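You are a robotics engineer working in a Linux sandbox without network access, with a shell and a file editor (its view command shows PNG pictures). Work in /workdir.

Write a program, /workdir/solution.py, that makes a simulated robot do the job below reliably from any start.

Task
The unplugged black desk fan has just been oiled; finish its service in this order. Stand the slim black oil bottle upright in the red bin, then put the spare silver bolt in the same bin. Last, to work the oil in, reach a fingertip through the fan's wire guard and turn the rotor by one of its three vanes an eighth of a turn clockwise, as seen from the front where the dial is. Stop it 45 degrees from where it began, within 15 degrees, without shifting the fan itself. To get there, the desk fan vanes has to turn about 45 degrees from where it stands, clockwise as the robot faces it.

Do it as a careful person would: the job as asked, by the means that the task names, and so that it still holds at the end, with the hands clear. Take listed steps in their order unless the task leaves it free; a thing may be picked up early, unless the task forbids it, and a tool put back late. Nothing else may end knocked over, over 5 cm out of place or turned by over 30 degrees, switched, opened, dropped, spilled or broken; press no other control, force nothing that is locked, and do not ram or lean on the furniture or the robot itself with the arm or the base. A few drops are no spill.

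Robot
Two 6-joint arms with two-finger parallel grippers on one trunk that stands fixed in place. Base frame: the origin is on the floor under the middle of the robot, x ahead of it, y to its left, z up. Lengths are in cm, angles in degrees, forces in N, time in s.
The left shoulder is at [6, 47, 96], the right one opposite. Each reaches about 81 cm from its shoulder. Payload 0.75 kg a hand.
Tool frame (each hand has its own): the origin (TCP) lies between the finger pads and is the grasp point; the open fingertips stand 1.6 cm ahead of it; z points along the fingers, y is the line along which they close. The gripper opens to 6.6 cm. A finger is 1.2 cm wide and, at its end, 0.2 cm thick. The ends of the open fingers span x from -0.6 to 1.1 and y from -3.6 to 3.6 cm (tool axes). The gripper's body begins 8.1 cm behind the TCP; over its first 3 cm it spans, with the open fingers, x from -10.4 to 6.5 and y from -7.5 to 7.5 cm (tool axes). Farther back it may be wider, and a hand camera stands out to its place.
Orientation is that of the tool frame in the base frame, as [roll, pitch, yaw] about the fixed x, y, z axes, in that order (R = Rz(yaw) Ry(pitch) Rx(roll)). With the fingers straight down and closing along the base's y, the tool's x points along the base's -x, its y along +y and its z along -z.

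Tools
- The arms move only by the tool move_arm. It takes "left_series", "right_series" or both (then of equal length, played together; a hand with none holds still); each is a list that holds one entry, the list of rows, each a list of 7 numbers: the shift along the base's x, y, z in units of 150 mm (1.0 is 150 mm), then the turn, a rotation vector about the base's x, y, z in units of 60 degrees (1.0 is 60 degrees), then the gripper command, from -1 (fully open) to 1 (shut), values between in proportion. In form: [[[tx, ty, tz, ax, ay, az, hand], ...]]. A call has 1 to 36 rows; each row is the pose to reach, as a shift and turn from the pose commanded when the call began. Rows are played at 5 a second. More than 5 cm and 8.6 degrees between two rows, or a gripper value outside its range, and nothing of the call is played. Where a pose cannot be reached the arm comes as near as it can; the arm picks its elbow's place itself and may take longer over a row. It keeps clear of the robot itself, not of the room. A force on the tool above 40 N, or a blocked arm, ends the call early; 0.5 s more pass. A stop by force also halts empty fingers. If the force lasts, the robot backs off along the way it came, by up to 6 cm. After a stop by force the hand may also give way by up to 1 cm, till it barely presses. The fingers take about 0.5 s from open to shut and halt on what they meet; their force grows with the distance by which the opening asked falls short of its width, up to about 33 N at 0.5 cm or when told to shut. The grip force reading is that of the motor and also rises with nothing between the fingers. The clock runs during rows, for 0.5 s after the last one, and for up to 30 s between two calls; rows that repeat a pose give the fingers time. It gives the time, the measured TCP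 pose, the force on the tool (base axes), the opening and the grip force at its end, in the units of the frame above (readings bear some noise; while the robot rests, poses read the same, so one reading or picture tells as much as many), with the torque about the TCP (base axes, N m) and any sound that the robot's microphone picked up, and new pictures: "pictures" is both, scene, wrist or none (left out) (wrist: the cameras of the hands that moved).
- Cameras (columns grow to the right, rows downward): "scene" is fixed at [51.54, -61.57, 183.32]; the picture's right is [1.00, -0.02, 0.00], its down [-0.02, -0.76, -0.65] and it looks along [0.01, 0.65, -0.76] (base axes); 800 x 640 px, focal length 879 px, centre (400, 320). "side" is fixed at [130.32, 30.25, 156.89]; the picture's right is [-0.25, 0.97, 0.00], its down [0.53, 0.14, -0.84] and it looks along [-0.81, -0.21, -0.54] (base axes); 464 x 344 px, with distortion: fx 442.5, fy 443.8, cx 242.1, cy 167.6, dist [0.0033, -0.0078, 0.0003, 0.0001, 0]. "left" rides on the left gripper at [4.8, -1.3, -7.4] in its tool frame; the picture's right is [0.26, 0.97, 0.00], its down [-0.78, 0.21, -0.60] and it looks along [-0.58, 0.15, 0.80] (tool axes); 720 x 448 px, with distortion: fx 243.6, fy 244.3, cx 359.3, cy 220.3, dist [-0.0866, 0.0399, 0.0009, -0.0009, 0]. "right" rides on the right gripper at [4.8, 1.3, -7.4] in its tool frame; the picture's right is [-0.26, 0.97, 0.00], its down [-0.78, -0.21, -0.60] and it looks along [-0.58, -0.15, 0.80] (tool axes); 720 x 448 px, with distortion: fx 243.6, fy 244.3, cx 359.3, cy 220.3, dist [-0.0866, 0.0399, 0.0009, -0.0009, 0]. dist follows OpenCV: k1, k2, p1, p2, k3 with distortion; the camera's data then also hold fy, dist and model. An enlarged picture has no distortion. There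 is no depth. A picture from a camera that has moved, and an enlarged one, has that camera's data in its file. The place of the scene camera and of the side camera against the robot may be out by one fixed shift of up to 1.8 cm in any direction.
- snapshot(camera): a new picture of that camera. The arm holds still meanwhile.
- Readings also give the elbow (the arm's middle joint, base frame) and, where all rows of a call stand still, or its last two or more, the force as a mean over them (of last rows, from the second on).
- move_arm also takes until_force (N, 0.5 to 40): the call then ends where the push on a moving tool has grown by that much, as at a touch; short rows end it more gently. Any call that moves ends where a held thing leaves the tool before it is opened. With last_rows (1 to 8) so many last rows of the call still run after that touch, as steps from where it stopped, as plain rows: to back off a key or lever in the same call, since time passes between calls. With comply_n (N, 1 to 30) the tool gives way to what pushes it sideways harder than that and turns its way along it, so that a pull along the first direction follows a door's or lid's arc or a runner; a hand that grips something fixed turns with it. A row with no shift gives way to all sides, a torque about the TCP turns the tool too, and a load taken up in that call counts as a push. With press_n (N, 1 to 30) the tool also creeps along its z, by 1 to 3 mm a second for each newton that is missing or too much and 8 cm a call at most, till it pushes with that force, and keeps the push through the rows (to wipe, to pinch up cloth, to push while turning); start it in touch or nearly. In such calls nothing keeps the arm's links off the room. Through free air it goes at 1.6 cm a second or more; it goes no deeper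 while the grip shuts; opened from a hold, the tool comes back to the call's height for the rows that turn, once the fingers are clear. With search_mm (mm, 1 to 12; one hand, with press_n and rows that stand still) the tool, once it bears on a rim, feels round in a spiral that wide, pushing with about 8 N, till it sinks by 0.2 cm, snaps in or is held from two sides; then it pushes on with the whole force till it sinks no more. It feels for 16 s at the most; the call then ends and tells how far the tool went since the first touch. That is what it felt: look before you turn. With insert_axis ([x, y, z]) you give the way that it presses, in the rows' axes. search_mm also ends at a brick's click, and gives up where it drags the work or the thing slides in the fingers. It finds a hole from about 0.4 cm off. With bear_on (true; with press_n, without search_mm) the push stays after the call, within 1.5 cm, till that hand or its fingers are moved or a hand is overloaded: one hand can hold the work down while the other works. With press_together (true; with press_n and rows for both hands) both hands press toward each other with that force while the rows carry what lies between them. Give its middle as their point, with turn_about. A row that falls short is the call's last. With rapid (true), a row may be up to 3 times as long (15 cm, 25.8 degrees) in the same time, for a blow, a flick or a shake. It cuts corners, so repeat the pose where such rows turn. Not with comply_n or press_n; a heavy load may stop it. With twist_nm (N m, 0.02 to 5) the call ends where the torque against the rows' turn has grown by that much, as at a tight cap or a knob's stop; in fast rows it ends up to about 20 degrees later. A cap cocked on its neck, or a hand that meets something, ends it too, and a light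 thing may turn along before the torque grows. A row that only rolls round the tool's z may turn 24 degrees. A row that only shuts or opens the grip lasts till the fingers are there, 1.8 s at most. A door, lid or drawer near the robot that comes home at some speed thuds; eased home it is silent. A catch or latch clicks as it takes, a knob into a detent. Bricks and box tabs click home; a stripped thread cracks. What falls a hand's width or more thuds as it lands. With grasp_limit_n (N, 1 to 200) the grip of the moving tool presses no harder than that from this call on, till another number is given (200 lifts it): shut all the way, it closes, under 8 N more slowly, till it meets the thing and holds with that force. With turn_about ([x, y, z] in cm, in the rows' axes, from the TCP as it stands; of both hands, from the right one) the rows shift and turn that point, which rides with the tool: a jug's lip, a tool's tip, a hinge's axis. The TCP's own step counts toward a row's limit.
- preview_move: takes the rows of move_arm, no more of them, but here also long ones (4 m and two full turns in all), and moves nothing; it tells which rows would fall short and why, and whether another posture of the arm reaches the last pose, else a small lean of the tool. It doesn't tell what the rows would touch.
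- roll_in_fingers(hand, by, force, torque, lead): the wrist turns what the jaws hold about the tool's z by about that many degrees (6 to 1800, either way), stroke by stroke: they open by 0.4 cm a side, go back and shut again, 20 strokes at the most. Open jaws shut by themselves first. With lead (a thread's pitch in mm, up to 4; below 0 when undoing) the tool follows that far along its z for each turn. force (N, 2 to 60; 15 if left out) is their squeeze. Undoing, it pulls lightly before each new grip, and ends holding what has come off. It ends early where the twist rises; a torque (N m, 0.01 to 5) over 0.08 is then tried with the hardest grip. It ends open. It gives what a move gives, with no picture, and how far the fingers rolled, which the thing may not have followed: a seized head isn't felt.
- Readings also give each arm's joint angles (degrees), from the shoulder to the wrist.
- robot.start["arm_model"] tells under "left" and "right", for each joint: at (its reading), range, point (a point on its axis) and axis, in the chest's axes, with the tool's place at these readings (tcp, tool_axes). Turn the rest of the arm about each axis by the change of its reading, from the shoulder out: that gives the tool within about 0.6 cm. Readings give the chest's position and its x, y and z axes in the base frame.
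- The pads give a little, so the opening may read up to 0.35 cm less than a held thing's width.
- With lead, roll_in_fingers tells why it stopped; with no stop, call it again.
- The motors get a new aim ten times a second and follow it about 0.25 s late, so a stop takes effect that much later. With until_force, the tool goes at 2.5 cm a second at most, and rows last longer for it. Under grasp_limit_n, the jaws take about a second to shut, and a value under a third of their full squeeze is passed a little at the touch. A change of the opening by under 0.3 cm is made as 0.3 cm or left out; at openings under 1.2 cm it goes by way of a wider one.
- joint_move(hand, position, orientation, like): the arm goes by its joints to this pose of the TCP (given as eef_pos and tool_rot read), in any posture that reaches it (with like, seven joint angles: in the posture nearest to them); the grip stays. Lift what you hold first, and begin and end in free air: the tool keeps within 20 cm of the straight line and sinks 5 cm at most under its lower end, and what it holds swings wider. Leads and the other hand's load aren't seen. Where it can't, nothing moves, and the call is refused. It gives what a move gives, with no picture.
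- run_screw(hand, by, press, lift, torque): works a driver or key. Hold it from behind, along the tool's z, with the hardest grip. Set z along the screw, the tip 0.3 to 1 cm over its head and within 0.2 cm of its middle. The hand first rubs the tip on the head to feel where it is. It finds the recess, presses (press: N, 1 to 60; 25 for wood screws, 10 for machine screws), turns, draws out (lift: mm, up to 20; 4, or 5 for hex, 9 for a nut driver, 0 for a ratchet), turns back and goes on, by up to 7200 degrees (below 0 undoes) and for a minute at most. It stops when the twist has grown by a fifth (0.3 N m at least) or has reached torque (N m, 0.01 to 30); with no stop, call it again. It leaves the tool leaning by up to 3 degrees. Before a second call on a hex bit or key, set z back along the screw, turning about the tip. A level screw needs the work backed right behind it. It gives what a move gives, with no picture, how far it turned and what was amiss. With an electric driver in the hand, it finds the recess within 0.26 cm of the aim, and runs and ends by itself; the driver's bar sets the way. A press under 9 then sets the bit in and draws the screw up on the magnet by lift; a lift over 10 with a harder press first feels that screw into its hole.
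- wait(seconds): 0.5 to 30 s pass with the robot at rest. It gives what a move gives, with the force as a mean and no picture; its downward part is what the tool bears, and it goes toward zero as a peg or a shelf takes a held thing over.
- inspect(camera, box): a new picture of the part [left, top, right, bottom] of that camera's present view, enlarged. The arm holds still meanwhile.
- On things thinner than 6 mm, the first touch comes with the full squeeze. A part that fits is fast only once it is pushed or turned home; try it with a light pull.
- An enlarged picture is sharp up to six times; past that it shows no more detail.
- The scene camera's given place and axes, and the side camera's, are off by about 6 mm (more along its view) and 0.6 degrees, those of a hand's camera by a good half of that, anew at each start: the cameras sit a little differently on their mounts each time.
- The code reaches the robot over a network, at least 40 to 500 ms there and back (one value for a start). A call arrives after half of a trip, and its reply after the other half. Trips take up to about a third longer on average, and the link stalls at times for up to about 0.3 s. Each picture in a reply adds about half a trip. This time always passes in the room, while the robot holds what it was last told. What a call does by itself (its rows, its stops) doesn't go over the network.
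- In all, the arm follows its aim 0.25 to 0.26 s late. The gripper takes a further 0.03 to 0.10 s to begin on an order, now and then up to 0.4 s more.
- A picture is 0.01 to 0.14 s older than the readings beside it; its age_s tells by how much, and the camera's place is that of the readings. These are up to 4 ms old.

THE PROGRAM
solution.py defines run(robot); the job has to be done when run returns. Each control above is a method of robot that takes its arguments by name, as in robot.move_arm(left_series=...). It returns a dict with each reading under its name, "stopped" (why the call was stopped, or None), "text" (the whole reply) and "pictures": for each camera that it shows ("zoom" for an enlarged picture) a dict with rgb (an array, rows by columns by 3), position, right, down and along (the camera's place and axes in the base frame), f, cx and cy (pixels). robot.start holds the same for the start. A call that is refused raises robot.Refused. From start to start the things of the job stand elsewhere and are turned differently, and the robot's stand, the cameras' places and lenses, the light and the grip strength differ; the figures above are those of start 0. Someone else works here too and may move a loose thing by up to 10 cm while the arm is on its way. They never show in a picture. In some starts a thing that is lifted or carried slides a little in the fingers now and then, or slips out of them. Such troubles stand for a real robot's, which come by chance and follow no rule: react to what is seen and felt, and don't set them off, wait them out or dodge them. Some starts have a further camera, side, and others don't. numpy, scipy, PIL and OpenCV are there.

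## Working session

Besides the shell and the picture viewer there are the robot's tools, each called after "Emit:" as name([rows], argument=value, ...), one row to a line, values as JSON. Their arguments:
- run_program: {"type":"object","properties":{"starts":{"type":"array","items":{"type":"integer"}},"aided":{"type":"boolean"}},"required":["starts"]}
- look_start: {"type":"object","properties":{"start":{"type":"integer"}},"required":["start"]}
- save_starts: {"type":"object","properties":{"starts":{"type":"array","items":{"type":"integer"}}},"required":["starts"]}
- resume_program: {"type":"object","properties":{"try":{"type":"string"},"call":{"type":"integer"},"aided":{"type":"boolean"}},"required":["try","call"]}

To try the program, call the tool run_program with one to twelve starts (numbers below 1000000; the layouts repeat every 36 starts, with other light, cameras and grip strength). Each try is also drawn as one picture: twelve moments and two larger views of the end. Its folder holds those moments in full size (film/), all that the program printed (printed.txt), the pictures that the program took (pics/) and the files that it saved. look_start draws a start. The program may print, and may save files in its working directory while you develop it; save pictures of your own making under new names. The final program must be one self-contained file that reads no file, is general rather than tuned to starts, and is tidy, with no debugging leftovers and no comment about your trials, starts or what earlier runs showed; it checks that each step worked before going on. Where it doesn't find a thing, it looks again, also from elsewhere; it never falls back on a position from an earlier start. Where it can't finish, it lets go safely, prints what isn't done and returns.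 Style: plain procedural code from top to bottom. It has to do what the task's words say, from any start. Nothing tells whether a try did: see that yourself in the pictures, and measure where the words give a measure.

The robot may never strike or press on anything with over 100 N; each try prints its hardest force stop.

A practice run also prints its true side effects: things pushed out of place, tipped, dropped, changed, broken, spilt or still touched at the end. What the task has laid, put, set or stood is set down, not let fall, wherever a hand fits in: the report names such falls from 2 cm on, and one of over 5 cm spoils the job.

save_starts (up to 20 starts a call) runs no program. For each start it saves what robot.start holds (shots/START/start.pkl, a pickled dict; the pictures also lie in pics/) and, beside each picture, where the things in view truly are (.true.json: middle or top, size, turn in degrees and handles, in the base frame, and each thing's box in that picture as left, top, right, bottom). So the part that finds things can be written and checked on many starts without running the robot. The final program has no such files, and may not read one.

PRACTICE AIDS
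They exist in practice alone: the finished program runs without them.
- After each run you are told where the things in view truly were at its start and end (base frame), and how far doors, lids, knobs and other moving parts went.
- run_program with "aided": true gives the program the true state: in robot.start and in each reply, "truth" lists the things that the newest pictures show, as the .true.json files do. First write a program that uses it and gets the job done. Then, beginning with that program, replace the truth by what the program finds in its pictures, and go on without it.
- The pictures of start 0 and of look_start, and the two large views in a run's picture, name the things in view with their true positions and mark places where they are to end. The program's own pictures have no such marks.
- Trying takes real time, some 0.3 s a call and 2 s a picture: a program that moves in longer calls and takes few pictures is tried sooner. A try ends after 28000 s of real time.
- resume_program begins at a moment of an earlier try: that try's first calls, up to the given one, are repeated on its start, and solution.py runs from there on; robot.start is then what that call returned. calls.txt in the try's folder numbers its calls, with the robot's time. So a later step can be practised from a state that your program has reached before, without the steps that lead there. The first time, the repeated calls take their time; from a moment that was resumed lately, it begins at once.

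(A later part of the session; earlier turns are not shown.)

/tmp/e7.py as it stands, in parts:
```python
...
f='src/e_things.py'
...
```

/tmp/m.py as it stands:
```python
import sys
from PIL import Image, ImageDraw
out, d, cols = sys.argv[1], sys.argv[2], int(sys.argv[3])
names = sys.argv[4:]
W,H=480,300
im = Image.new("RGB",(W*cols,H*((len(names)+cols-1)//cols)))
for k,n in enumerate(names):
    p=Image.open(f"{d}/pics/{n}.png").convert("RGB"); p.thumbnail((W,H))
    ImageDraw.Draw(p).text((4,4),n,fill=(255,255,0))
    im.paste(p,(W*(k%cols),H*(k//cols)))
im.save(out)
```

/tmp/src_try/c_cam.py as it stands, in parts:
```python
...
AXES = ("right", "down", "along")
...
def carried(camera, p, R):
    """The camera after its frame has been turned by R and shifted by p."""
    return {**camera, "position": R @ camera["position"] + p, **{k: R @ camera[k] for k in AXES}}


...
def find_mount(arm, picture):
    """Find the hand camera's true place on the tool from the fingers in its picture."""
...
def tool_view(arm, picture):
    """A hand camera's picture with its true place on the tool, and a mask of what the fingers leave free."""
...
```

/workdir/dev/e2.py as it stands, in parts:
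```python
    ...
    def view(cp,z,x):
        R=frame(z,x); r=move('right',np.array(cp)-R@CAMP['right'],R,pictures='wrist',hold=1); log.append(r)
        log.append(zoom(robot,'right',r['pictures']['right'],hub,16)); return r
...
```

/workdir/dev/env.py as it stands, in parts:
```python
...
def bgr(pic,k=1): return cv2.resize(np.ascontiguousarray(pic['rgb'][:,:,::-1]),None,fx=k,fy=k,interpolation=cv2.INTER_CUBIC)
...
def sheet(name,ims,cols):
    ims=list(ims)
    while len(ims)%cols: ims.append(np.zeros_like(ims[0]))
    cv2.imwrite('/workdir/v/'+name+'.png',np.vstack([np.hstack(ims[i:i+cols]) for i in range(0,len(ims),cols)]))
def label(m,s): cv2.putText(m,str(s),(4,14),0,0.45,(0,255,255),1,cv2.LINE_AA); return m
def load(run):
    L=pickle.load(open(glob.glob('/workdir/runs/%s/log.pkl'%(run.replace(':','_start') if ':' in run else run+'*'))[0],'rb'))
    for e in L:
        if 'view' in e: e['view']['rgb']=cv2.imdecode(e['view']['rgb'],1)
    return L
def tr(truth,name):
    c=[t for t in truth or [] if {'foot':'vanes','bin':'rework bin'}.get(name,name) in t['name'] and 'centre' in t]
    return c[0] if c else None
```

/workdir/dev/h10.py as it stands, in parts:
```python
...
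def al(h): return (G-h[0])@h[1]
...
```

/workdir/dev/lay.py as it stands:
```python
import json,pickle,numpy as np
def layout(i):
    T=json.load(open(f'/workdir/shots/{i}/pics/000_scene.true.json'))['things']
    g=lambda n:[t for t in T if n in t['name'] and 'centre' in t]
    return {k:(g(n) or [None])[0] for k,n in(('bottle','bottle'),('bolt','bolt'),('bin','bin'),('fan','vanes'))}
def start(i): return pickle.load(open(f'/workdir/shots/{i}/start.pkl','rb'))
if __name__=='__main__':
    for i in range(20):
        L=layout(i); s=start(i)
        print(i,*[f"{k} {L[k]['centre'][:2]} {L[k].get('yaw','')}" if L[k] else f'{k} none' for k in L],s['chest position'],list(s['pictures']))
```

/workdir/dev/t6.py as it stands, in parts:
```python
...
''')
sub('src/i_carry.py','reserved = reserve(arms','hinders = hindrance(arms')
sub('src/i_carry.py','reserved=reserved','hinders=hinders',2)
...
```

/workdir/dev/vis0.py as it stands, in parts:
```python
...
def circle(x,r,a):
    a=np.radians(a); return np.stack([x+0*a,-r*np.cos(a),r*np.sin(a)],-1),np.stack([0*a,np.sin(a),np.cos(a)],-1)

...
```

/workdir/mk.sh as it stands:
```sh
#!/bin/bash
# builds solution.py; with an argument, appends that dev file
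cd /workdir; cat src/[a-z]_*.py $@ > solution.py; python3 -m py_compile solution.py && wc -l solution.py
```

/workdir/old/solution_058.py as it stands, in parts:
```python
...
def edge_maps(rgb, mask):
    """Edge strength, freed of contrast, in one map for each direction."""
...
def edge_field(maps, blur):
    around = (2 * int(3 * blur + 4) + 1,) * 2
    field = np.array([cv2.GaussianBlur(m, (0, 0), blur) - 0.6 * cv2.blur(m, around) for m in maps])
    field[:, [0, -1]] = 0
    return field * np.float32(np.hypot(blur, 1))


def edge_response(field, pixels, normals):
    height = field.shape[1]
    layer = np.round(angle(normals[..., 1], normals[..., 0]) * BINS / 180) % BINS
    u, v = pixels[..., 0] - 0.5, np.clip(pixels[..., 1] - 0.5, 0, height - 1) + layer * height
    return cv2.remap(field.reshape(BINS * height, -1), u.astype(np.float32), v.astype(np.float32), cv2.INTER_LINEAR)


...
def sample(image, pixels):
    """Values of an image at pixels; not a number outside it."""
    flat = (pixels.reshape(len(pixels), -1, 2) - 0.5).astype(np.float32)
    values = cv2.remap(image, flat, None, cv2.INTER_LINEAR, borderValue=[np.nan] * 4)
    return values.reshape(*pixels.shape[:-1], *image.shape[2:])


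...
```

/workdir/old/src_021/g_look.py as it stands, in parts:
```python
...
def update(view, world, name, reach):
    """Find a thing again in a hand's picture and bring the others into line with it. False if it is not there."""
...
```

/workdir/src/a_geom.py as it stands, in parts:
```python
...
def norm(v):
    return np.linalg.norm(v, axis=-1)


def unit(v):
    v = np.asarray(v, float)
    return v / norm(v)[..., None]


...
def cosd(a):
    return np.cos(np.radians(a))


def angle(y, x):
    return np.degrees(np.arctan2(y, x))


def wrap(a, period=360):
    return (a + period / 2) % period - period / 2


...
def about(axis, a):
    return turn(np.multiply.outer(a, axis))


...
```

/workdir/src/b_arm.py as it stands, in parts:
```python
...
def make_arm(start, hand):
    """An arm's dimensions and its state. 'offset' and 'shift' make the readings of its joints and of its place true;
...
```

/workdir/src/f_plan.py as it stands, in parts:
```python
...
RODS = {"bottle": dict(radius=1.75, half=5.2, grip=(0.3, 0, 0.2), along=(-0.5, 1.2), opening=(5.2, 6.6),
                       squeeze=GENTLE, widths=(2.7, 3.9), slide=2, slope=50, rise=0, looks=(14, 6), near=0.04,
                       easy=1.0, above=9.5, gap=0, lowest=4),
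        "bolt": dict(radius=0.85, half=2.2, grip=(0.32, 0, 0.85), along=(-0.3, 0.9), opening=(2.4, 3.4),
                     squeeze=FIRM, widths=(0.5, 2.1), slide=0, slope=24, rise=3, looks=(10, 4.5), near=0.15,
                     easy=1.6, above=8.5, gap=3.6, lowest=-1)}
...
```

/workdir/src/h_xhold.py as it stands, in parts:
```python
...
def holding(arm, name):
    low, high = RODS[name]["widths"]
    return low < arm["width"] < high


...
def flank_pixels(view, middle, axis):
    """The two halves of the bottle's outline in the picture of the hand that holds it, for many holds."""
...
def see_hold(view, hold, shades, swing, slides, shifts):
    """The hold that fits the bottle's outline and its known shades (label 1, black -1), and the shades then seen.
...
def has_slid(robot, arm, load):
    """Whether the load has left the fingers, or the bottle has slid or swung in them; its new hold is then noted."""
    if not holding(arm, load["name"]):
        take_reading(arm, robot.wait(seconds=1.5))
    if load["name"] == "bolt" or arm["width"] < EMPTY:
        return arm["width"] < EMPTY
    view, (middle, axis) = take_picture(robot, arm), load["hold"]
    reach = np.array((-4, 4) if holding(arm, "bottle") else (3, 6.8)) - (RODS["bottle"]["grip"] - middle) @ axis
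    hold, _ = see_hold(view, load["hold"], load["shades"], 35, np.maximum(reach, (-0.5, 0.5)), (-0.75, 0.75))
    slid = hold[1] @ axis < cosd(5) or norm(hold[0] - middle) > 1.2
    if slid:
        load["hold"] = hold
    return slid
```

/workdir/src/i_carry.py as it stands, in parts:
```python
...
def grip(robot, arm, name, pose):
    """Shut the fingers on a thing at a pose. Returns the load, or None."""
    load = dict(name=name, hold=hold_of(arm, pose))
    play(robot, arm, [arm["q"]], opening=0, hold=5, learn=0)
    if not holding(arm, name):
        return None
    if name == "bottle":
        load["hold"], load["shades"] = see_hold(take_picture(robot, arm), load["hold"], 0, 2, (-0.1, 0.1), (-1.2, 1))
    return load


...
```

```bash
cd /workdir/dev && cat > rp1.py <<'E'
import env
from env import *
from PIL import Image
S=pickle.load(open('/workdir/shots/7005/start.pkl','rb'))
d='/workdir/runs/058_start7005/pics/'
def pic(n):
    j=json.load(open(d+n+'.json')); j={k:(np.array(v) if isinstance(v,list) else v) for k,v in j.items()}
    j['rgb']=np.array(Image.open(d+n+'.png').convert('RGB')); return j
arm=make_arm(S,'left'); p0=pic('000_left'); find_mount(arm,p0)
p,R=arm['pose']; C0=R.T@np.column_stack([p0[k] for k in AXES])
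def toolR(j): return np.column_stack([j[k] for k in AXES])@C0.T
arm['width']=3.2
G=np.array(RODS['bottle']['grip']); al=lambda h:(G-h[0])@h[1]
first=pic('053_left'); ax=unit(toolR(first).T@Z*[1,0,1]); print('axis',ax, angle(ax[2],ax[0]))
h,_=see_hold(tool_view(arm,first),(G,ax),0,8,(-2.5,2.5),(-1.2,1)); print('free fit along',al(h),angle(h[1][2],h[1][0]),h[0])
names='055 058 060 062 086 100 102 105 107 109 133 147'.split()
for a0 in (-1.7,-1.2,-0.7,0):
    hold,sh=see_hold(tool_view(arm,first),(G-a0*h[1],h[1]),0,2,(-.1,.1),(-1.2,1))
    out=[]; ims=[]
    for n in names:
        v=tool_view(arm,pic(n+'_left'))
        reach=np.array((-4,4))-al(hold)
        g,_=see_hold(v,hold,sh,35,np.maximum(reach,(-.5,.5)),(-.75,.75))
        slid=g[1]@hold[1]<cosd(5) or norm(g[0]-hold[0])>1.2
        out.append('%s:%.1f/%.0f%s'%(n,al(g),angle(g[1][2],g[1][0]),'*'*bool(slid)))
        m=bgr(v); m=(255*(m/255.)**.6).astype(np.uint8)
        for u in flank_pixels(v,g[0][None],g[1][None]).reshape(-1,2): cv2.circle(m,tuple(int(x) for x in u),2,(0,255,0),-1)
        ims.append(label(cv2.resize(m,None,fx=.6,fy=.6),out[-1]))
        if slid: hold=g
    print(a0,*out,flush=True)
    if a0==-1.2: sheet('rp1',ims,3)
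E
time python3 rp1.py
```

```text
axis [-0.9  -0.   -0.44] -153.9384486996407
free fit along -0.12052119342654953 -154.9876851785034 [ 0.36  0.   -0.21]
-1.7 055:-1.6/-154 058:-0.1/-154* 060:-0.1/-154 062:-0.1/-154 086:0.1/-153 100:3.2/-121* 102:2.7/-156* 105:2.3/-155 107:2.3/-155 109:2.3/-155 133:2.2/-154 147:2.4/-153
-1.2 055:-0.6/-157 058:-0.6/-157 060:-0.1/-154 062:-0.7/-158 086:-0.1/-153 100:3.9/-121* 102:4.0/-155* 105:3.9/-157 107:4.0/-156 109:4.0/-154 133:4.0/-155 147:4.1/-153
-0.7 055:-0.6/-157 058:-0.6/-156 060:-0.6/-157 062:-0.7/-158 086:-0.5/-156 100:3.2/-122* 102:3.3/-154* 105:3.2/-156 107:3.3/-155 109:3.4/-154 133:3.3/-155 147:3.4/-153
0 055:-0.3/-155 058:-0.5/-156 060:-0.3/-156 062:-0.4/-156 086:-0.5/-156 100:3.2/-121* 102:3.3/-154* 105:3.2/-156 107:3.3/-155 109:3.4/-154 133:3.4/-152 147:3.4/-153
real	0m27.372s
user	0m26.257s
sys	0m1.338s
```

View /workdir/v/rp1.png

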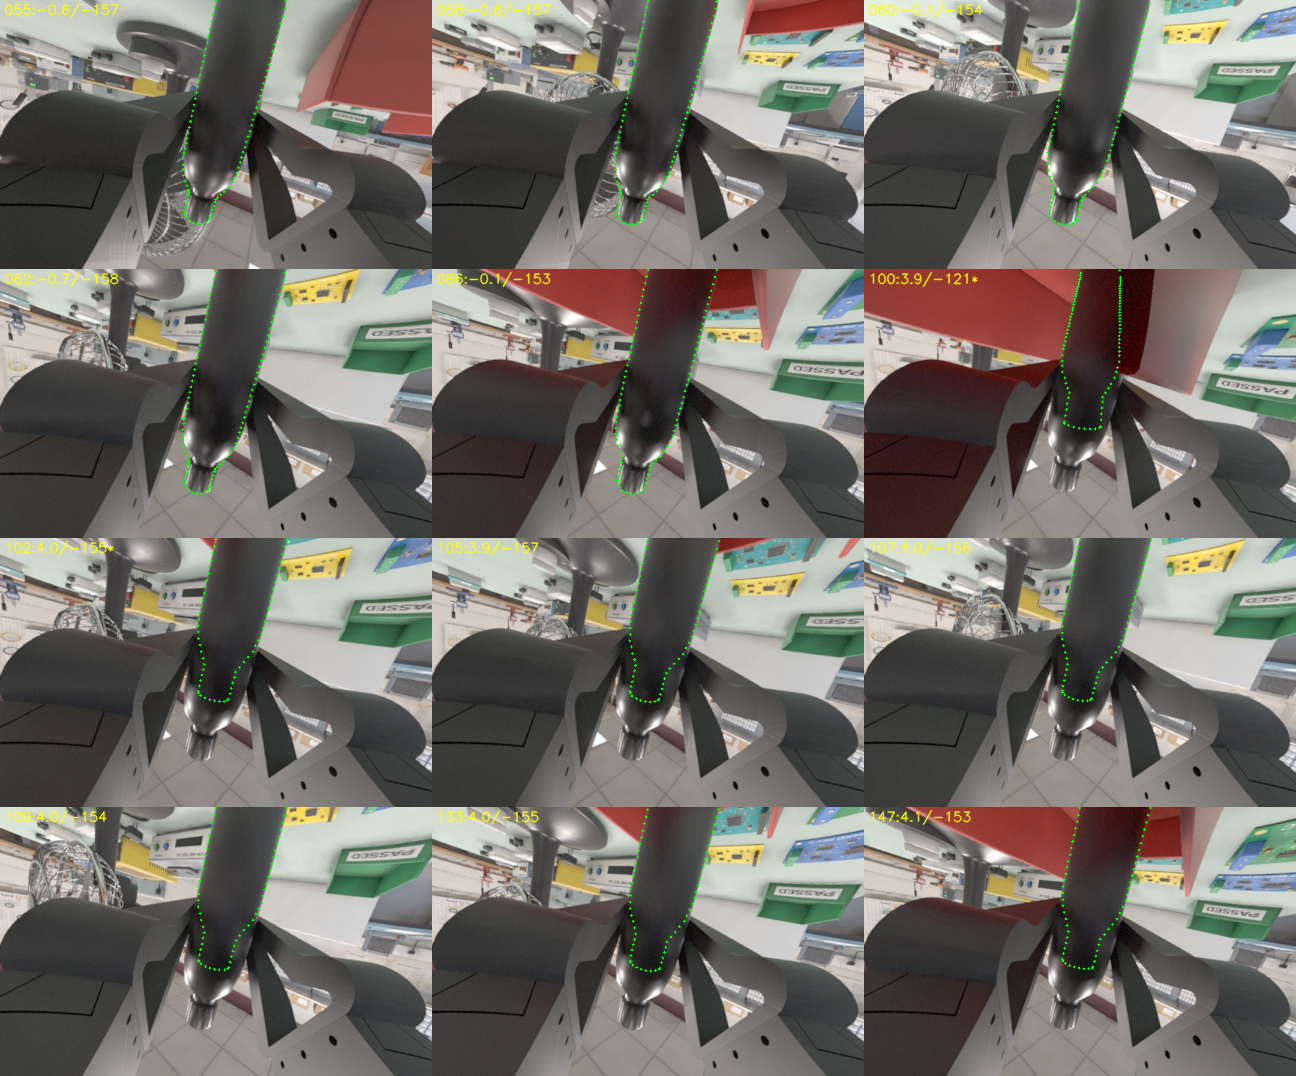

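```bash
cd /workdir && cd dev && cat h10.py | head -40 && cat > rp2.py <<'E'
exec(open('rp1.py').read().split("names=")[0])
hold,sh=see_hold(tool_view(arm,first),(G+.5*h[1],h[1]),0,2,(-.1,.1),(-1.2,1))
def terms(view,holds,shades):
    maps = edge_maps(view["rgb"], view["free"])
    field = edge_field(maps, 3) + edge_field(maps, 1.5)
    image = cv2.GaussianBlur(view["rgb"].astype(np.float32), (0, 0), 2)
    grey, red = image.max(2), image[..., 0] > 1.5 * image[..., 1] + 8
    light = np.clip(8 * grey / np.float32(np.percentile(grey, 85)) - 3.5, -1, 1) * view["free"] * ~red
    label_, black = np.maximum(shades, 0), np.maximum(-shades, 0)
    px=flank_pixels(view,np.array([h[0] for h in holds]),np.array([h[1] for h in holds]))
    normals = unit(np.gradient(px, axis=2) + 1e-9)[..., ::-1] * [-1, 1]
    a, b = (edge_response(field, *flank) for flank in zip(px, normals))
    left, right = px[:, :, 4:30, None]
    seen=np.nan_to_num(sample(light, left + (right - left) * np.c_[np.linspace(0.05, 0.95, 10)]))
    print('p85',np.percentile(grey,85),'edge',(a + b + np.minimum(a, b)).mean(1),'label',2.2 * (label_ * seen).sum((1, 2)) / (10 + label_.sum()),'black',- 8 * (black * seen.clip(0)).mean((1, 2)),label_.sum())
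    return light
ims=[]
for n in '053 086 100 102'.split():
    v=tool_view(arm,pic(n+'_left'))
    g,_=see_hold(v,hold,sh,35,(-.5,4.5),(-.75,.75)); g2,_=see_hold(v,hold,sh,2,(-.5,.5),(-.75,.75))
    print(n,al(g),angle(g[1][2],g[1][0]),end=' '); L=terms(v,[g,g2],sh)
    ims+= [bgr(v),cv2.cvtColor(((L+1)*127).astype(np.uint8),cv2.COLOR_GRAY2BGR)]
sheet('rp2',[cv2.resize(m,None,fx=.6,fy=.6) for m in ims],2)
E
python3 rp2.py
```

```text
from env import *
G=np.array(RODS['bottle']['grip'])
def ax(h): return angle(h[1][2],h[1][0])
def al(h): return (G-h[0])@h[1]
H=np.linspace(-STANDING, STANDING, 40)
def flank_pixels(view, middle, axis, ends=4):
    r = np.interp(H, *BOTTLE_PROFILE.T)
    height = ((view["position"] - middle) * axis).sum(-1, keepdims=True)
    toward = view["position"] - middle - height * axis
    front = np.arccos(np.clip((r + np.gradient(r, H) * (height - H)) / norm(toward)[:, None], -1, 1))
    h=H
    if ends:
        rim = np.linspace(0.1, 1, ends, endpoint=False)
        front = np.c_[front[:, :1] * rim, front, front[:, -1:] * rim[::-1] + np.pi * (height > STANDING) * (1 - rim[::-1])]
        r, h = np.pad(r, ends, "edge"), np.pad(H, ends, "edge")
    frame = np.stack([unit(toward), unit(np.cross(axis, toward)), axis], -1)
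    flanks = [np.stack([r * np.cos(front), side * r * np.sin(front), h + 0 * height], -1) for side in (-1, 1)]
    return project(view, placed(np.array(flanks), middle, frame))
CACHE={}
def see(view, hold, pattern, swing, slides, shifts, ends, wb, wl, pen):
    if id(view) not in CACHE:
        maps = edge_maps(view["rgb"], view["free"])
        field = edge_field(maps, 3) + edge_field(maps, 1.5)
        grey = cv2.GaussianBlur(view["rgb"].max(2).astype(np.float32), (0, 0), 2)
        CACHE.clear(); CACHE[id(view)]=field,np.clip(3.5 - 8 * grey / np.float32(np.percentile(grey, 85)), -1, 1) * view["free"]
    field,dark=CACHE[id(view)]
    low, high = np.transpose([(-swing, swing), slides, shifts, (-0.2, 0.2), (-0.03, 0.03)])
    def holds(x):
        R = about(Y, x[:, 0]); axis = R @ hold[1]
        middle = G + R @ (hold[0] - G) - x[:, [1]] * axis + x[:, [2]] * np.cross(Y, axis)
        return middle + x[:, [3]] * Y, axis + x[:, [4]] * Y
    def darkness(pixels):
        across = (pixels[1] - pixels[0])[:, :, None] * np.c_[np.linspace(0.05, 0.95, 10)]
        return np.nan_to_num(sample(dark, pixels[0][:, :, None] + across))
    def cost(x):
        pixels = flank_pixels(view, *holds(x), ends)
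        normals = unit(np.gradient(pixels, axis=2) + 1e-9)[..., ::-1] * [-1, 1]
        a, b = (edge_response(field, *flank) for flank in zip(pixels, normals))
        return pen * ((x / (high - low)) ** 2).sum(1) - (a + b + np.minimum(a, b)).mean(1) - (pattern * darkness(pixels)).sum((1, 2))
    best = search(cost, (low + high) / 2, (high - low) / 2, 3000, 50)[0][:1]
axis [-0.9  -0.   -0.44] -153.9384486996407
free fit along -0.12052119342654953 -154.9876851785034 [ 0.36  0.   -0.21]
053 -0.5983942438923625 -157.5503851609199 p85 148.55614 edge [3.72 3.59] label [0. 0.] black [-0. -0.] 0.0
086 -0.5198128229941711 -155.9921414336044 p85 160.17172 edge [3.69 3.74] label [0. 0.] black [-0. -0.] 0.0
100 3.205112870600116 -121.5182528830772 p85 126.161705 edge [3.5  2.24] label [0. 0.] black [-0. -0.] 0.0
102 -0.3245095905948053 -156.87775144917197 p85 167.23979 edge [4.41 4.4 ] label [0. 0.] black [-0. -0.] 0.0
```

View /workdir/v/rp2.png

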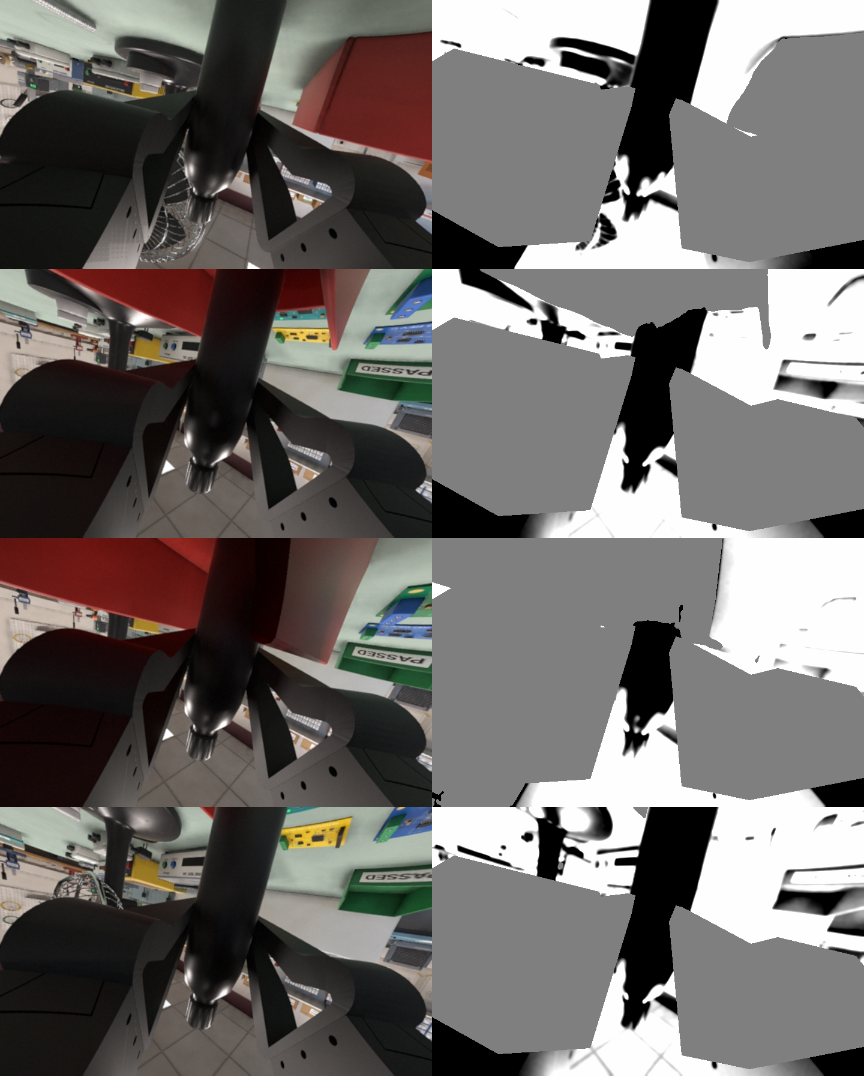

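```bash
cd /workdir/dev && cat > rp3.py <<'E'
"""collects (last free view, in-bin views) of the held bottle from unaided runs"""
import env,os
from env import *
from PIL import Image
S=pickle.load(open('/workdir/shots/7005/start.pkl','rb'))
G=np.array(RODS['bottle']['grip']); al=lambda h:(G-h[0])@h[1]
def pic(d,n):
    j=json.load(open(d+n+'.json')); j={k:(np.array(v) if isinstance(v,list) else v) for k,v in j.items()}
    j['rgb']=np.array(Image.open(d+n+'.png').convert('RGB')); return j
NOM={}
for hand in ('left','right'):
    a=make_arm(S,hand); p,R=a['pose']; NOM[hand]=carried({k:np.array(S['pictures'][hand][k]) for k in AXES+('position',)},-R.T@p,R.T)
out=[]
for d in sorted(glob.glob('/workdir/runs/05[3458]_*/pics/')):
    names=sorted(f[:-4] for f in os.listdir(d) if f.endswith('.png')); num=[int(n[:3]) for n in names]; cam=[n[4:] for n in names]
    for k in range(6,len(names)-4):
        if cam[k]=='scene' and cam[k-2]==cam[k+2]==cam[k+3]!=cam[k-1] and num[k+2]-num[k+1]>8 and num[k+3]-num[k+2]>6 and cam[k+2] in NOM and cam[k+4]!='scene' and cam[k-3]==cam[k-2]:
            hand=cam[k-2]; arm=dict(pose=(np.zeros(3),np.eye(3)),width=6.6)
            find_mount(arm,{**pic(d,'000_'+hand),**NOM[hand]}); arm['width']=3.2
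            A=pic(d,names[k-2]); R=np.column_stack([A[a] for a in AXES])@np.column_stack([NOM[hand][a] for a in AXES]).T
            v=tool_view(arm,A); h,_=see_hold(v,(G+.7*unit(R.T@Z*[1,0,1]),unit(R.T@Z*[1,0,1])),0,8,(-1.5,3),(-1.2,1))
            h,sh=see_hold(v,h,0,2,(-.1,.1),(-1.2,1))
            out.append(dict(run=d.split('/')[-3],hold=h,shades=sh,free=v,names=names[k+2:k+4],views=[tool_view(arm,pic(d,n)) for n in names[k+2:k+4]]))
            print(out[-1]['run'],names[k-2],out[-1]['names'],'%.1f'%al(h),flush=True)
pickle.dump(out,open('/tmp/inbin.pkl','wb'))
E
time python3 rp3.py | awk '{printf "%s %s %s; ", $1,$2,$NF}'
```

```text
053_start3617 109_left -0.8; 053_start3655 147_left -1.6; 053_start3692 063_right -0.6; 053_start3731 062_left 0.5; 053_start3768 063_right -0.2; 053_start3806 061_right -1.5; 053_start3843 109_left -2.2; 053_start3881 061_right -1.0; 053_start3918 110_left -1.3; 053_start3956 062_right 0.6; 053_start3993 131_left 0.4; 053_start4030 110_left -1.1; 054_start5004 061_left -0.4; 054_start5041 061_right 0.2; 054_start5078 110_left -1.5; 054_start5115 110_left -1.4; 054_start5152 061_right -0.1; 054_start5189 063_right -0.2; 054_start5226 107_left -0.2; 054_start5263 062_right -1.7; 054_start5300 064_right 0.3; 054_start5337 109_left -0.1; 054_start5374 107_left -0.1; 054_start5411 109_left -0.8; 055_start5448 061_left -1.5; 055_start5485 064_left -1.0; 055_start5522 064_left -0.7; 055_start5559 114_left 0.5; 055_start5596 062_left -1.3; 055_start5670 064_left -1.2; 055_start5781 061_left -0.0; 055_start5818 108_left -2.0; 055_start5929 062_left 0.4; 055_start6040 241_left -1.7; 055_start6151 072_left -0.6; 055_start6299 063_left -1.5; 058_start7005 062_left -0.7; 058_start7005 109_left -0.3; 058_start7043 062_left 0.0; 058_start7081 061_left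 0.3; 058_start7119 128_left -1.6; 058_start7157 063_right -1.7; 058_start7195 082_left -0.9; 058_start7233 134_left 0.4; 058_start7271 064_left -1.2; 058_start7273 061_left -0.3; 058_start7311 108_left -1.7; 058_start7352 062_right 0.2; 058_start7391 112_left -0.7; 
real	1m3.333s
user	0m59.677s
sys	0m4.028s
```

```bash
cd /workdir && cp -r src /tmp/src_new && cd /tmp/src_new && python3 - <<'E'
s=open('h_xhold.py').read()
old='''    maps = edge_maps(view["rgb"], view["free"])
    field = edge_field(maps, 3) + edge_field(maps, 1.5)
    image = cv2.GaussianBlur(view["rgb"].astype(np.float32), (0, 0), 2)
    grey, red = image.max(2), image[..., 0] > 1.5 * image[..., 1] + 8  # The bin's red wall may hide the bottle.
'''
new='''    image = cv2.GaussianBlur(view["rgb"].astype(np.float32), (0, 0), 2)
    grey, red = image.max(2), image[..., 0] > 1.5 * image[..., 1] + 8  # The bin's red wall may hide the bottle.
    maps = edge_maps(view["rgb"], view["free"] * (1 - KEEP * cv2.erode(red.astype(np.uint8), np.ones((ERODE, ERODE)))))
    field = edge_field(maps, 3) + edge_field(maps, 1.5)
'''
assert old in s
open('h_xhold.py','w').write(s.replace(old,new))
E
cd /workdir/dev && cat > rp4.py <<'E'
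from env import *
G=np.array(RODS['bottle']['grip']); al=lambda h:(G-h[0])@h[1]; ax=lambda h:angle(h[1][2],h[1][0])
D=pickle.load(open('/tmp/inbin.pkl','rb'))
for keep,er in eval(sys.argv[1]):
    see_hold.__globals__.update(KEEP=keep,ERODE=er); out=[]; A=[];T=[]
    for e in D:
        for n,v in zip(e['names'],e['views']):
            h=e['hold']; g,_=see_hold(v,h,e['shades'],35,np.maximum(np.array((-4,4))-al(h),(-.5,.5)),(-.75,.75))
            da,dt=al(g)-al(h),wrap(ax(g)-ax(h)); A.append(da); T.append(dt)
            if abs(dt)>5 or norm(g[0]-h[0])>1.2: out.append('%s/%s:%.1f,%.0f'%(e['run'][9:],n[:3],da,dt))
    print(keep,er,'med %.2f %.2f'%(np.median(np.abs(A)),np.median(np.abs(T))),*out,flush=True)
E
export SRC=/tmp/src_new OMP_NUM_THREADS=1; (python3 rp4.py "[(0,7),(1,7)]" & python3 rp4.py "[(1,3),(1,13)]"; wait)
```

```text
1 3 med 0.12 1.99 3692/097:-0.1,-6 3806/098:0.4,-9 3993/168:-0.5,-6 5041/098:-0.4,-6 5263/099:-0.1,6 5411/144:-0.5,-6 5559/137:-0.5,-6 5559/150:-0.5,-7 5818/145:-0.0,-6 5929/099:0.0,6 6040/277:-0.4,-8 7233/157:-0.3,-8 7233/171:-0.5,-6 7271/101:-0.2,-6
0 7 med 0.11 1.44 3692/097:-0.1,-6 3731/099:-0.3,-5 3806/098:0.4,-8 3956/097:0.3,-6 5041/098:-0.4,-6 6040/277:-0.4,-6 6151/109:-0.2,-5 7005/100:3.9,35 7195/118:-0.4,-5 7233/157:-0.3,-8 7271/101:-0.2,-6
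1 13 med 0.15 1.88 3692/097:-0.1,-6 3731/099:-0.2,-5 3918/150:-0.2,-5 3956/097:0.3,-5 3993/168:-0.2,-5 5041/098:-0.4,-7 5263/099:-0.1,6 5559/137:-0.5,-5 5818/145:-0.0,-6 6040/277:-0.4,-8 7233/171:-0.4,-5 7271/101:-0.2,-6
1 7 med 0.14 1.94 3692/097:-0.1,-6 3993/168:-0.4,-7 5041/098:-0.4,-6 5263/099:-0.1,6 5411/144:-0.5,-6 5559/137:-0.5,-6 5559/150:-0.5,-6 5929/099:0.1,6 6040/277:-0.4,-8 7195/106:-0.5,-5 7233/171:-0.5,-5 7271/101:-0.2,-6
```

```bash
cd /workdir/dev && export SRC=/tmp/src_new OMP_NUM_THREADS=1; (python3 rp4.py "[(.5,13),(1,21)]" & python3 rp4.py "[(.7,13),(1,31)]"; wait)
```

```text
0.5 13 med 0.11 1.48 3692/097:-0.1,-6 3731/099:-0.3,-5 3956/097:0.3,-6 5041/098:-0.4,-6 6040/277:-0.4,-7 7195/118:-0.4,-5 7233/157:-0.3,-8 7233/171:-0.4,-5 7271/101:-0.2,-6
0.7 13 med 0.12 1.46 3692/097:-0.1,-5 3731/099:-0.3,-5 3806/098:0.5,-8 3956/097:0.3,-5 3993/168:-0.2,-5 5041/098:-0.4,-6 6040/277:-0.4,-7 7195/118:-0.4,-5 7233/157:-0.3,-8 7233/171:-0.4,-5 7271/101:-0.2,-6
1 21 med 0.14 1.92 3731/099:-0.1,-5 3806/098:0.4,-8 3956/097:0.3,-5 3993/168:-0.2,-5 5041/098:-0.4,-7 5263/099:-0.1,6 6040/277:-0.4,-8 7233/157:-0.3,-8 7233/171:-0.4,-5 7271/101:-0.2,-6
1 31 med 0.15 1.82 3731/099:-0.2,-5 3806/098:0.4,-8 3956/097:0.3,-5 3993/168:-0.2,-5 5041/098:-0.4,-6 5226/143:-0.4,-6 5263/099:-0.1,6 5300/101:-0.0,-7 6040/277:-0.4,-6 7195/118:-0.4,-5 7233/157:-0.3,-8 7271/101:-0.2,-6
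```

```bash
cd /workdir && python3 - <<'E'
s=open('src/h_xhold.py').read()
old='''    maps = edge_maps(view["rgb"], view["free"])
    field = edge_field(maps, 3) + edge_field(maps, 1.5)
    image = cv2.GaussianBlur(view["rgb"].astype(np.float32), (0, 0), 2)
    grey, red = image.max(2), image[..., 0] > 1.5 * image[..., 1] + 8  # The bin's red wall may hide the bottle.
'''
new='''    image = cv2.GaussianBlur(view["rgb"].astype(np.float32), (0, 0), 2)
    grey, red = image.max(2), image[..., 0] > 1.5 * image[..., 1] + 8  # The bin's red wall may hide the bottle.
    maps = edge_maps(view["rgb"], view["free"] * (1 - 0.6 * cv2.erode(red.astype(np.uint8), np.ones((13, 13)))))
    field = edge_field(maps, 3) + edge_field(maps, 1.5)
'''
assert old in s; s=s.replace(old,new)
old='''    reach = np.array((-4, 4) if holding(arm, "bottle") else (3, 6.8)) - (RODS["bottle"]["grip"] - middle) @ axis
    hold, _ = see_hold(view, load["hold"], load["shades"], 35, np.maximum(reach, (-0.5, 0.5)), (-0.75, 0.75))
'''
new='''    reach = (grip_height(load["first hold"]) - 0.5, 4) if holding(arm, "bottle") else (3, 6.8)
    hold, _ = see_hold(view, load["hold"], load["shades"], 35, reach - grip_height(load["hold"]), (-0.75, 0.75))
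'''
assert old in s; s=s.replace(old,new)
old='''def flank_pixels('''
new='''def grip_height(hold):
    """How far from the bottle's middle, toward its cap, the pads hold it."""
    return (RODS["bottle"]["grip"] - hold[0]) @ hold[1]


def flank_pixels('''
s=s.replace(old,new,1)
open('src/h_xhold.py','w').write(s)
s=open('src/i_carry.py').read()
old='''(-0.1, 0.1), (-1.2, 1))
'''
new=old+'''        load["first hold"] = load["hold"]
'''
assert s.count(old)==1
open('src/i_carry.py','w').write(s.replace(old,new))
E
diff -r old/src_057 src; cd dev; cat > rp5.py <<'E'
from env import *
import os
G=np.array(RODS['bottle']['grip']); al=lambda h:(G-h[0])@h[1]
P=[]
for f in sorted(sum((glob.glob('/workdir/runs/%s_*/log.pkl'%r) for r in ('037','039','040','052','057')),[])):
    n=f.split('/')[-2]
    for e in pickle.load(open(f,'rb')):
        if e['tag']!='hold' or 'first' not in e: continue
        e['view']['rgb']=cv2.imdecode(e['view']['rgb'],1); e['s']=n[:3]+'/'+n[9:]
        if e['first']: P.append((e,[]))
        elif P: P[-1][1].append(e)
out=[];T_=[];Z_=[];ns=0
g_=has_slid.__globals__
class Rb:
    def wait(s,seconds): return None
g_['take_reading']=lambda *a:None
for r,E in P:
    h,sh=see_hold(r['view'],r['hold'],0,2,(-.1,.1),(-1.2,1)); load={'name':'bottle','hold':h,'shades':sh,'first hold':h}
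    for e in E:
        g_['take_picture']=lambda *a:e['view']
        ns+=bool(has_slid(Rb(),dict(width=e['w']),load)); g=load['hold']
        p,R=e['arms'][e['hand']]['pose']; T=tr(e['truth'],'bottle')
        if T is None: continue
        dt=np.degrees(np.arccos((R@g[1])[2].clip(-1,1)))-T['tilt']; dz=(p+R@g[0])[2]-T['centre'][2]; T_.append(dt); Z_.append(dz)
        if abs(dt)>6 or abs(dz)>1.4: out.append('%s/%d:%.0f,%.1f'%(e['s'],e['call'],dt,dz))
print(os.environ['SRC'],'n',len(T_),'slid',ns,'med %.2f %.2f rms %.2f %.2f'%(np.median(np.abs(T_)),np.median(np.abs(Z_)),np.sqrt(np.mean(np.square(T_))),np.sqrt(np.mean(np.square(Z_)))),*out,flush=True)
E
export OMP_NUM_THREADS=1; (SRC=/workdir/old/src_057 python3 rp5.py & SRC=/workdir/src python3 rp5.py; wait)
```

```text
diff -r old/src_057/h_xhold.py src/h_xhold.py
19a20,24
> def grip_height(hold):
>     """How far from the bottle's middle, toward its cap, the pads hold it."""
>     return (RODS["bottle"]["grip"] - hold[0]) @ hold[1]
> 
> 
36,37d40
<     maps = edge_maps(view["rgb"], view["free"])
<     field = edge_field(maps, 3) + edge_field(maps, 1.5)
39a43,44
>     maps = edge_maps(view["rgb"], view["free"] * (1 - 0.6 * cv2.erode(red.astype(np.uint8), np.ones((13, 13)))))
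>     field = edge_field(maps, 3) + edge_field(maps, 1.5)
73,74c78,79
<     reach = np.array((-4, 4) if holding(arm, "bottle") else (3, 6.8)) - (RODS["bottle"]["grip"] - middle) @ axis
<     hold, _ = see_hold(view, load["hold"], load["shades"], 35, np.maximum(reach, (-0.5, 0.5)), (-0.75, 0.75))
---
>     reach = (grip_height(load["first hold"]) - 0.5, 4) if holding(arm, "bottle") else (3, 6.8)
>     hold, _ = see_hold(view, load["hold"], load["shades"], 35, reach - grip_height(load["hold"]), (-0.75, 0.75))
diff -r old/src_057/i_carry.py src/i_carry.py
94a95
>         load["first hold"] = load["hold"]
/workdir/old/src_057 n 268 slid 26 med 0.73 0.07 rms 1.57 0.22 037/35/79:9,0.3 057/5263/81:-8,0.3 057/5263/83:-7,0.3 057/5263/85:-7,0.3 057/5263/90:-8,0.3
/workdir/src n 268 slid 28 med 0.73 0.07 rms 1.53 0.22 037/35/79:9,0.3 057/5263/81:-7,0.3 057/5263/83:-7,0.3 057/5263/85:-7,0.3
```

```bash
cd /workdir/dev && cat > rp6.py <<'E'
exec(open('rp1.py').read().split("names=")[0])
g_=has_slid.__globals__
for forced in (False,True):
    hold,sh=see_hold(tool_view(arm,first),(G+.6*h[1],h[1]),0,2,(-.1,.1),(-1.2,1)); load={'name':'bottle','hold':hold,'shades':sh,'first hold':hold}; out=[]
    for n in '055 058 060 062 086 100 102 105 107 109 133 147'.split():
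        g_['take_picture']=lambda *a:tool_view(arm,pic(n+'_left'))
        s=has_slid(None,arm,load)
        if forced and n=='100':
            a=about(Y,-35)@hold[1]; load['hold']=(G-3.5*a,a)
        g=load['hold']; out.append('%s:%.1f/%.0f%s'%(n,al(g),angle(g[1][2],g[1][0]),'*'*bool(s)))
    print(forced,*out)
E
python3 rp6.py; cd /workdir; python3 /tmp/m.py /tmp/a7311.png runs/058_start7311 3 271_right 275_right 279_right 281_right 285_right 289_right 291_right 293_right 295_right 298_right 300_right 302_right
```

```text
axis [-0.9  -0.   -0.44] -153.9384486996407
free fit along -0.11858389164900185 -154.95137086528322 [ 0.36  0.   -0.21]
False 055:-0.6/-157 058:-0.6/-157 060:-0.6/-157 062:-0.6/-157 086:-0.6/-157 100:-0.6/-157 102:-0.6/-157 105:-0.6/-157 107:-0.6/-157 109:-0.6/-157 133:-0.6/-157 147:-0.6/-157
True 055:-0.6/-157 058:-0.6/-157 060:-0.6/-157 062:-0.6/-157 086:-0.6/-157 100:3.5/-122 102:-0.3/-157* 105:-0.3/-157 107:-0.3/-157 109:-0.3/-157 133:-0.3/-157 147:-0.3/-157
```

View /tmp/a7311.png

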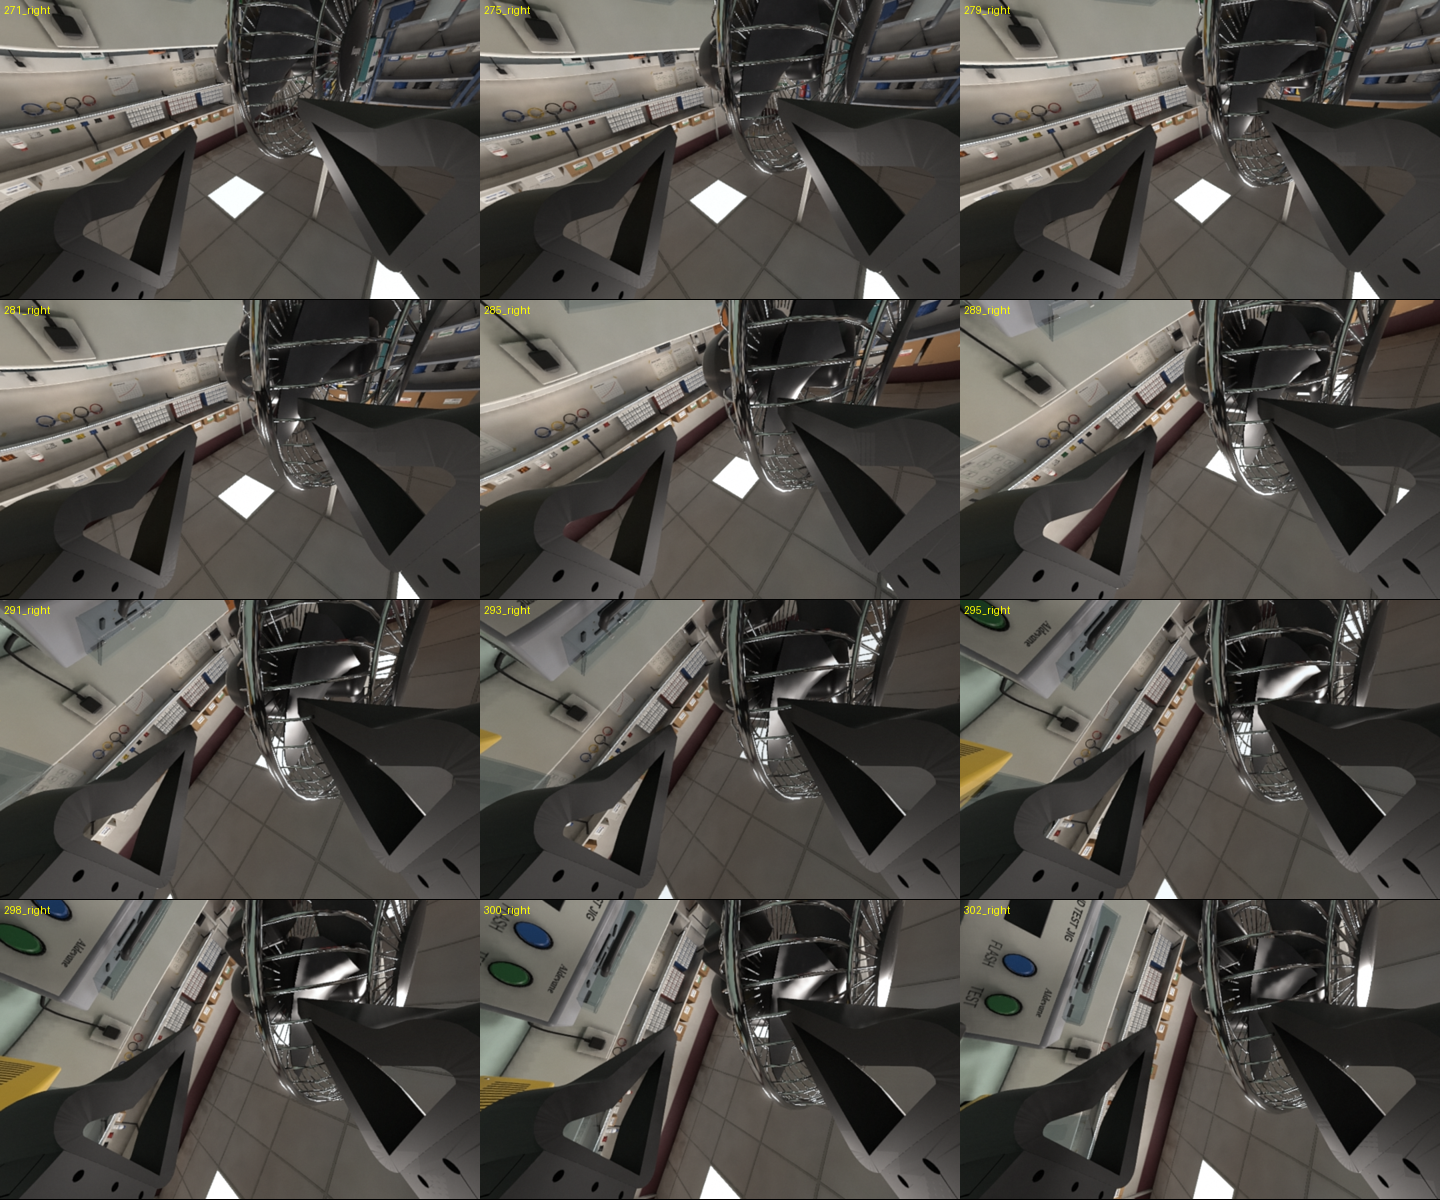

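```bash
cd /workdir && ./mk.sh && python3 dev/lint.py && cp solution.py old/solution_059.py && cp -r src old/src_059 && (cd dev && timeout 500 python3 fake.py 3 2>&1 | tail -3)
```

```text
1501 solution.py
undefined set()
unused ['run']
lines 1501 long []
    W={n:p1.tpose(int(sys.argv[1]),n) for n in('bottle','bolt','bin','foot')}
         ^^^^^^^^
AttributeError: module 'p1' has no attribute 'tpose'
```

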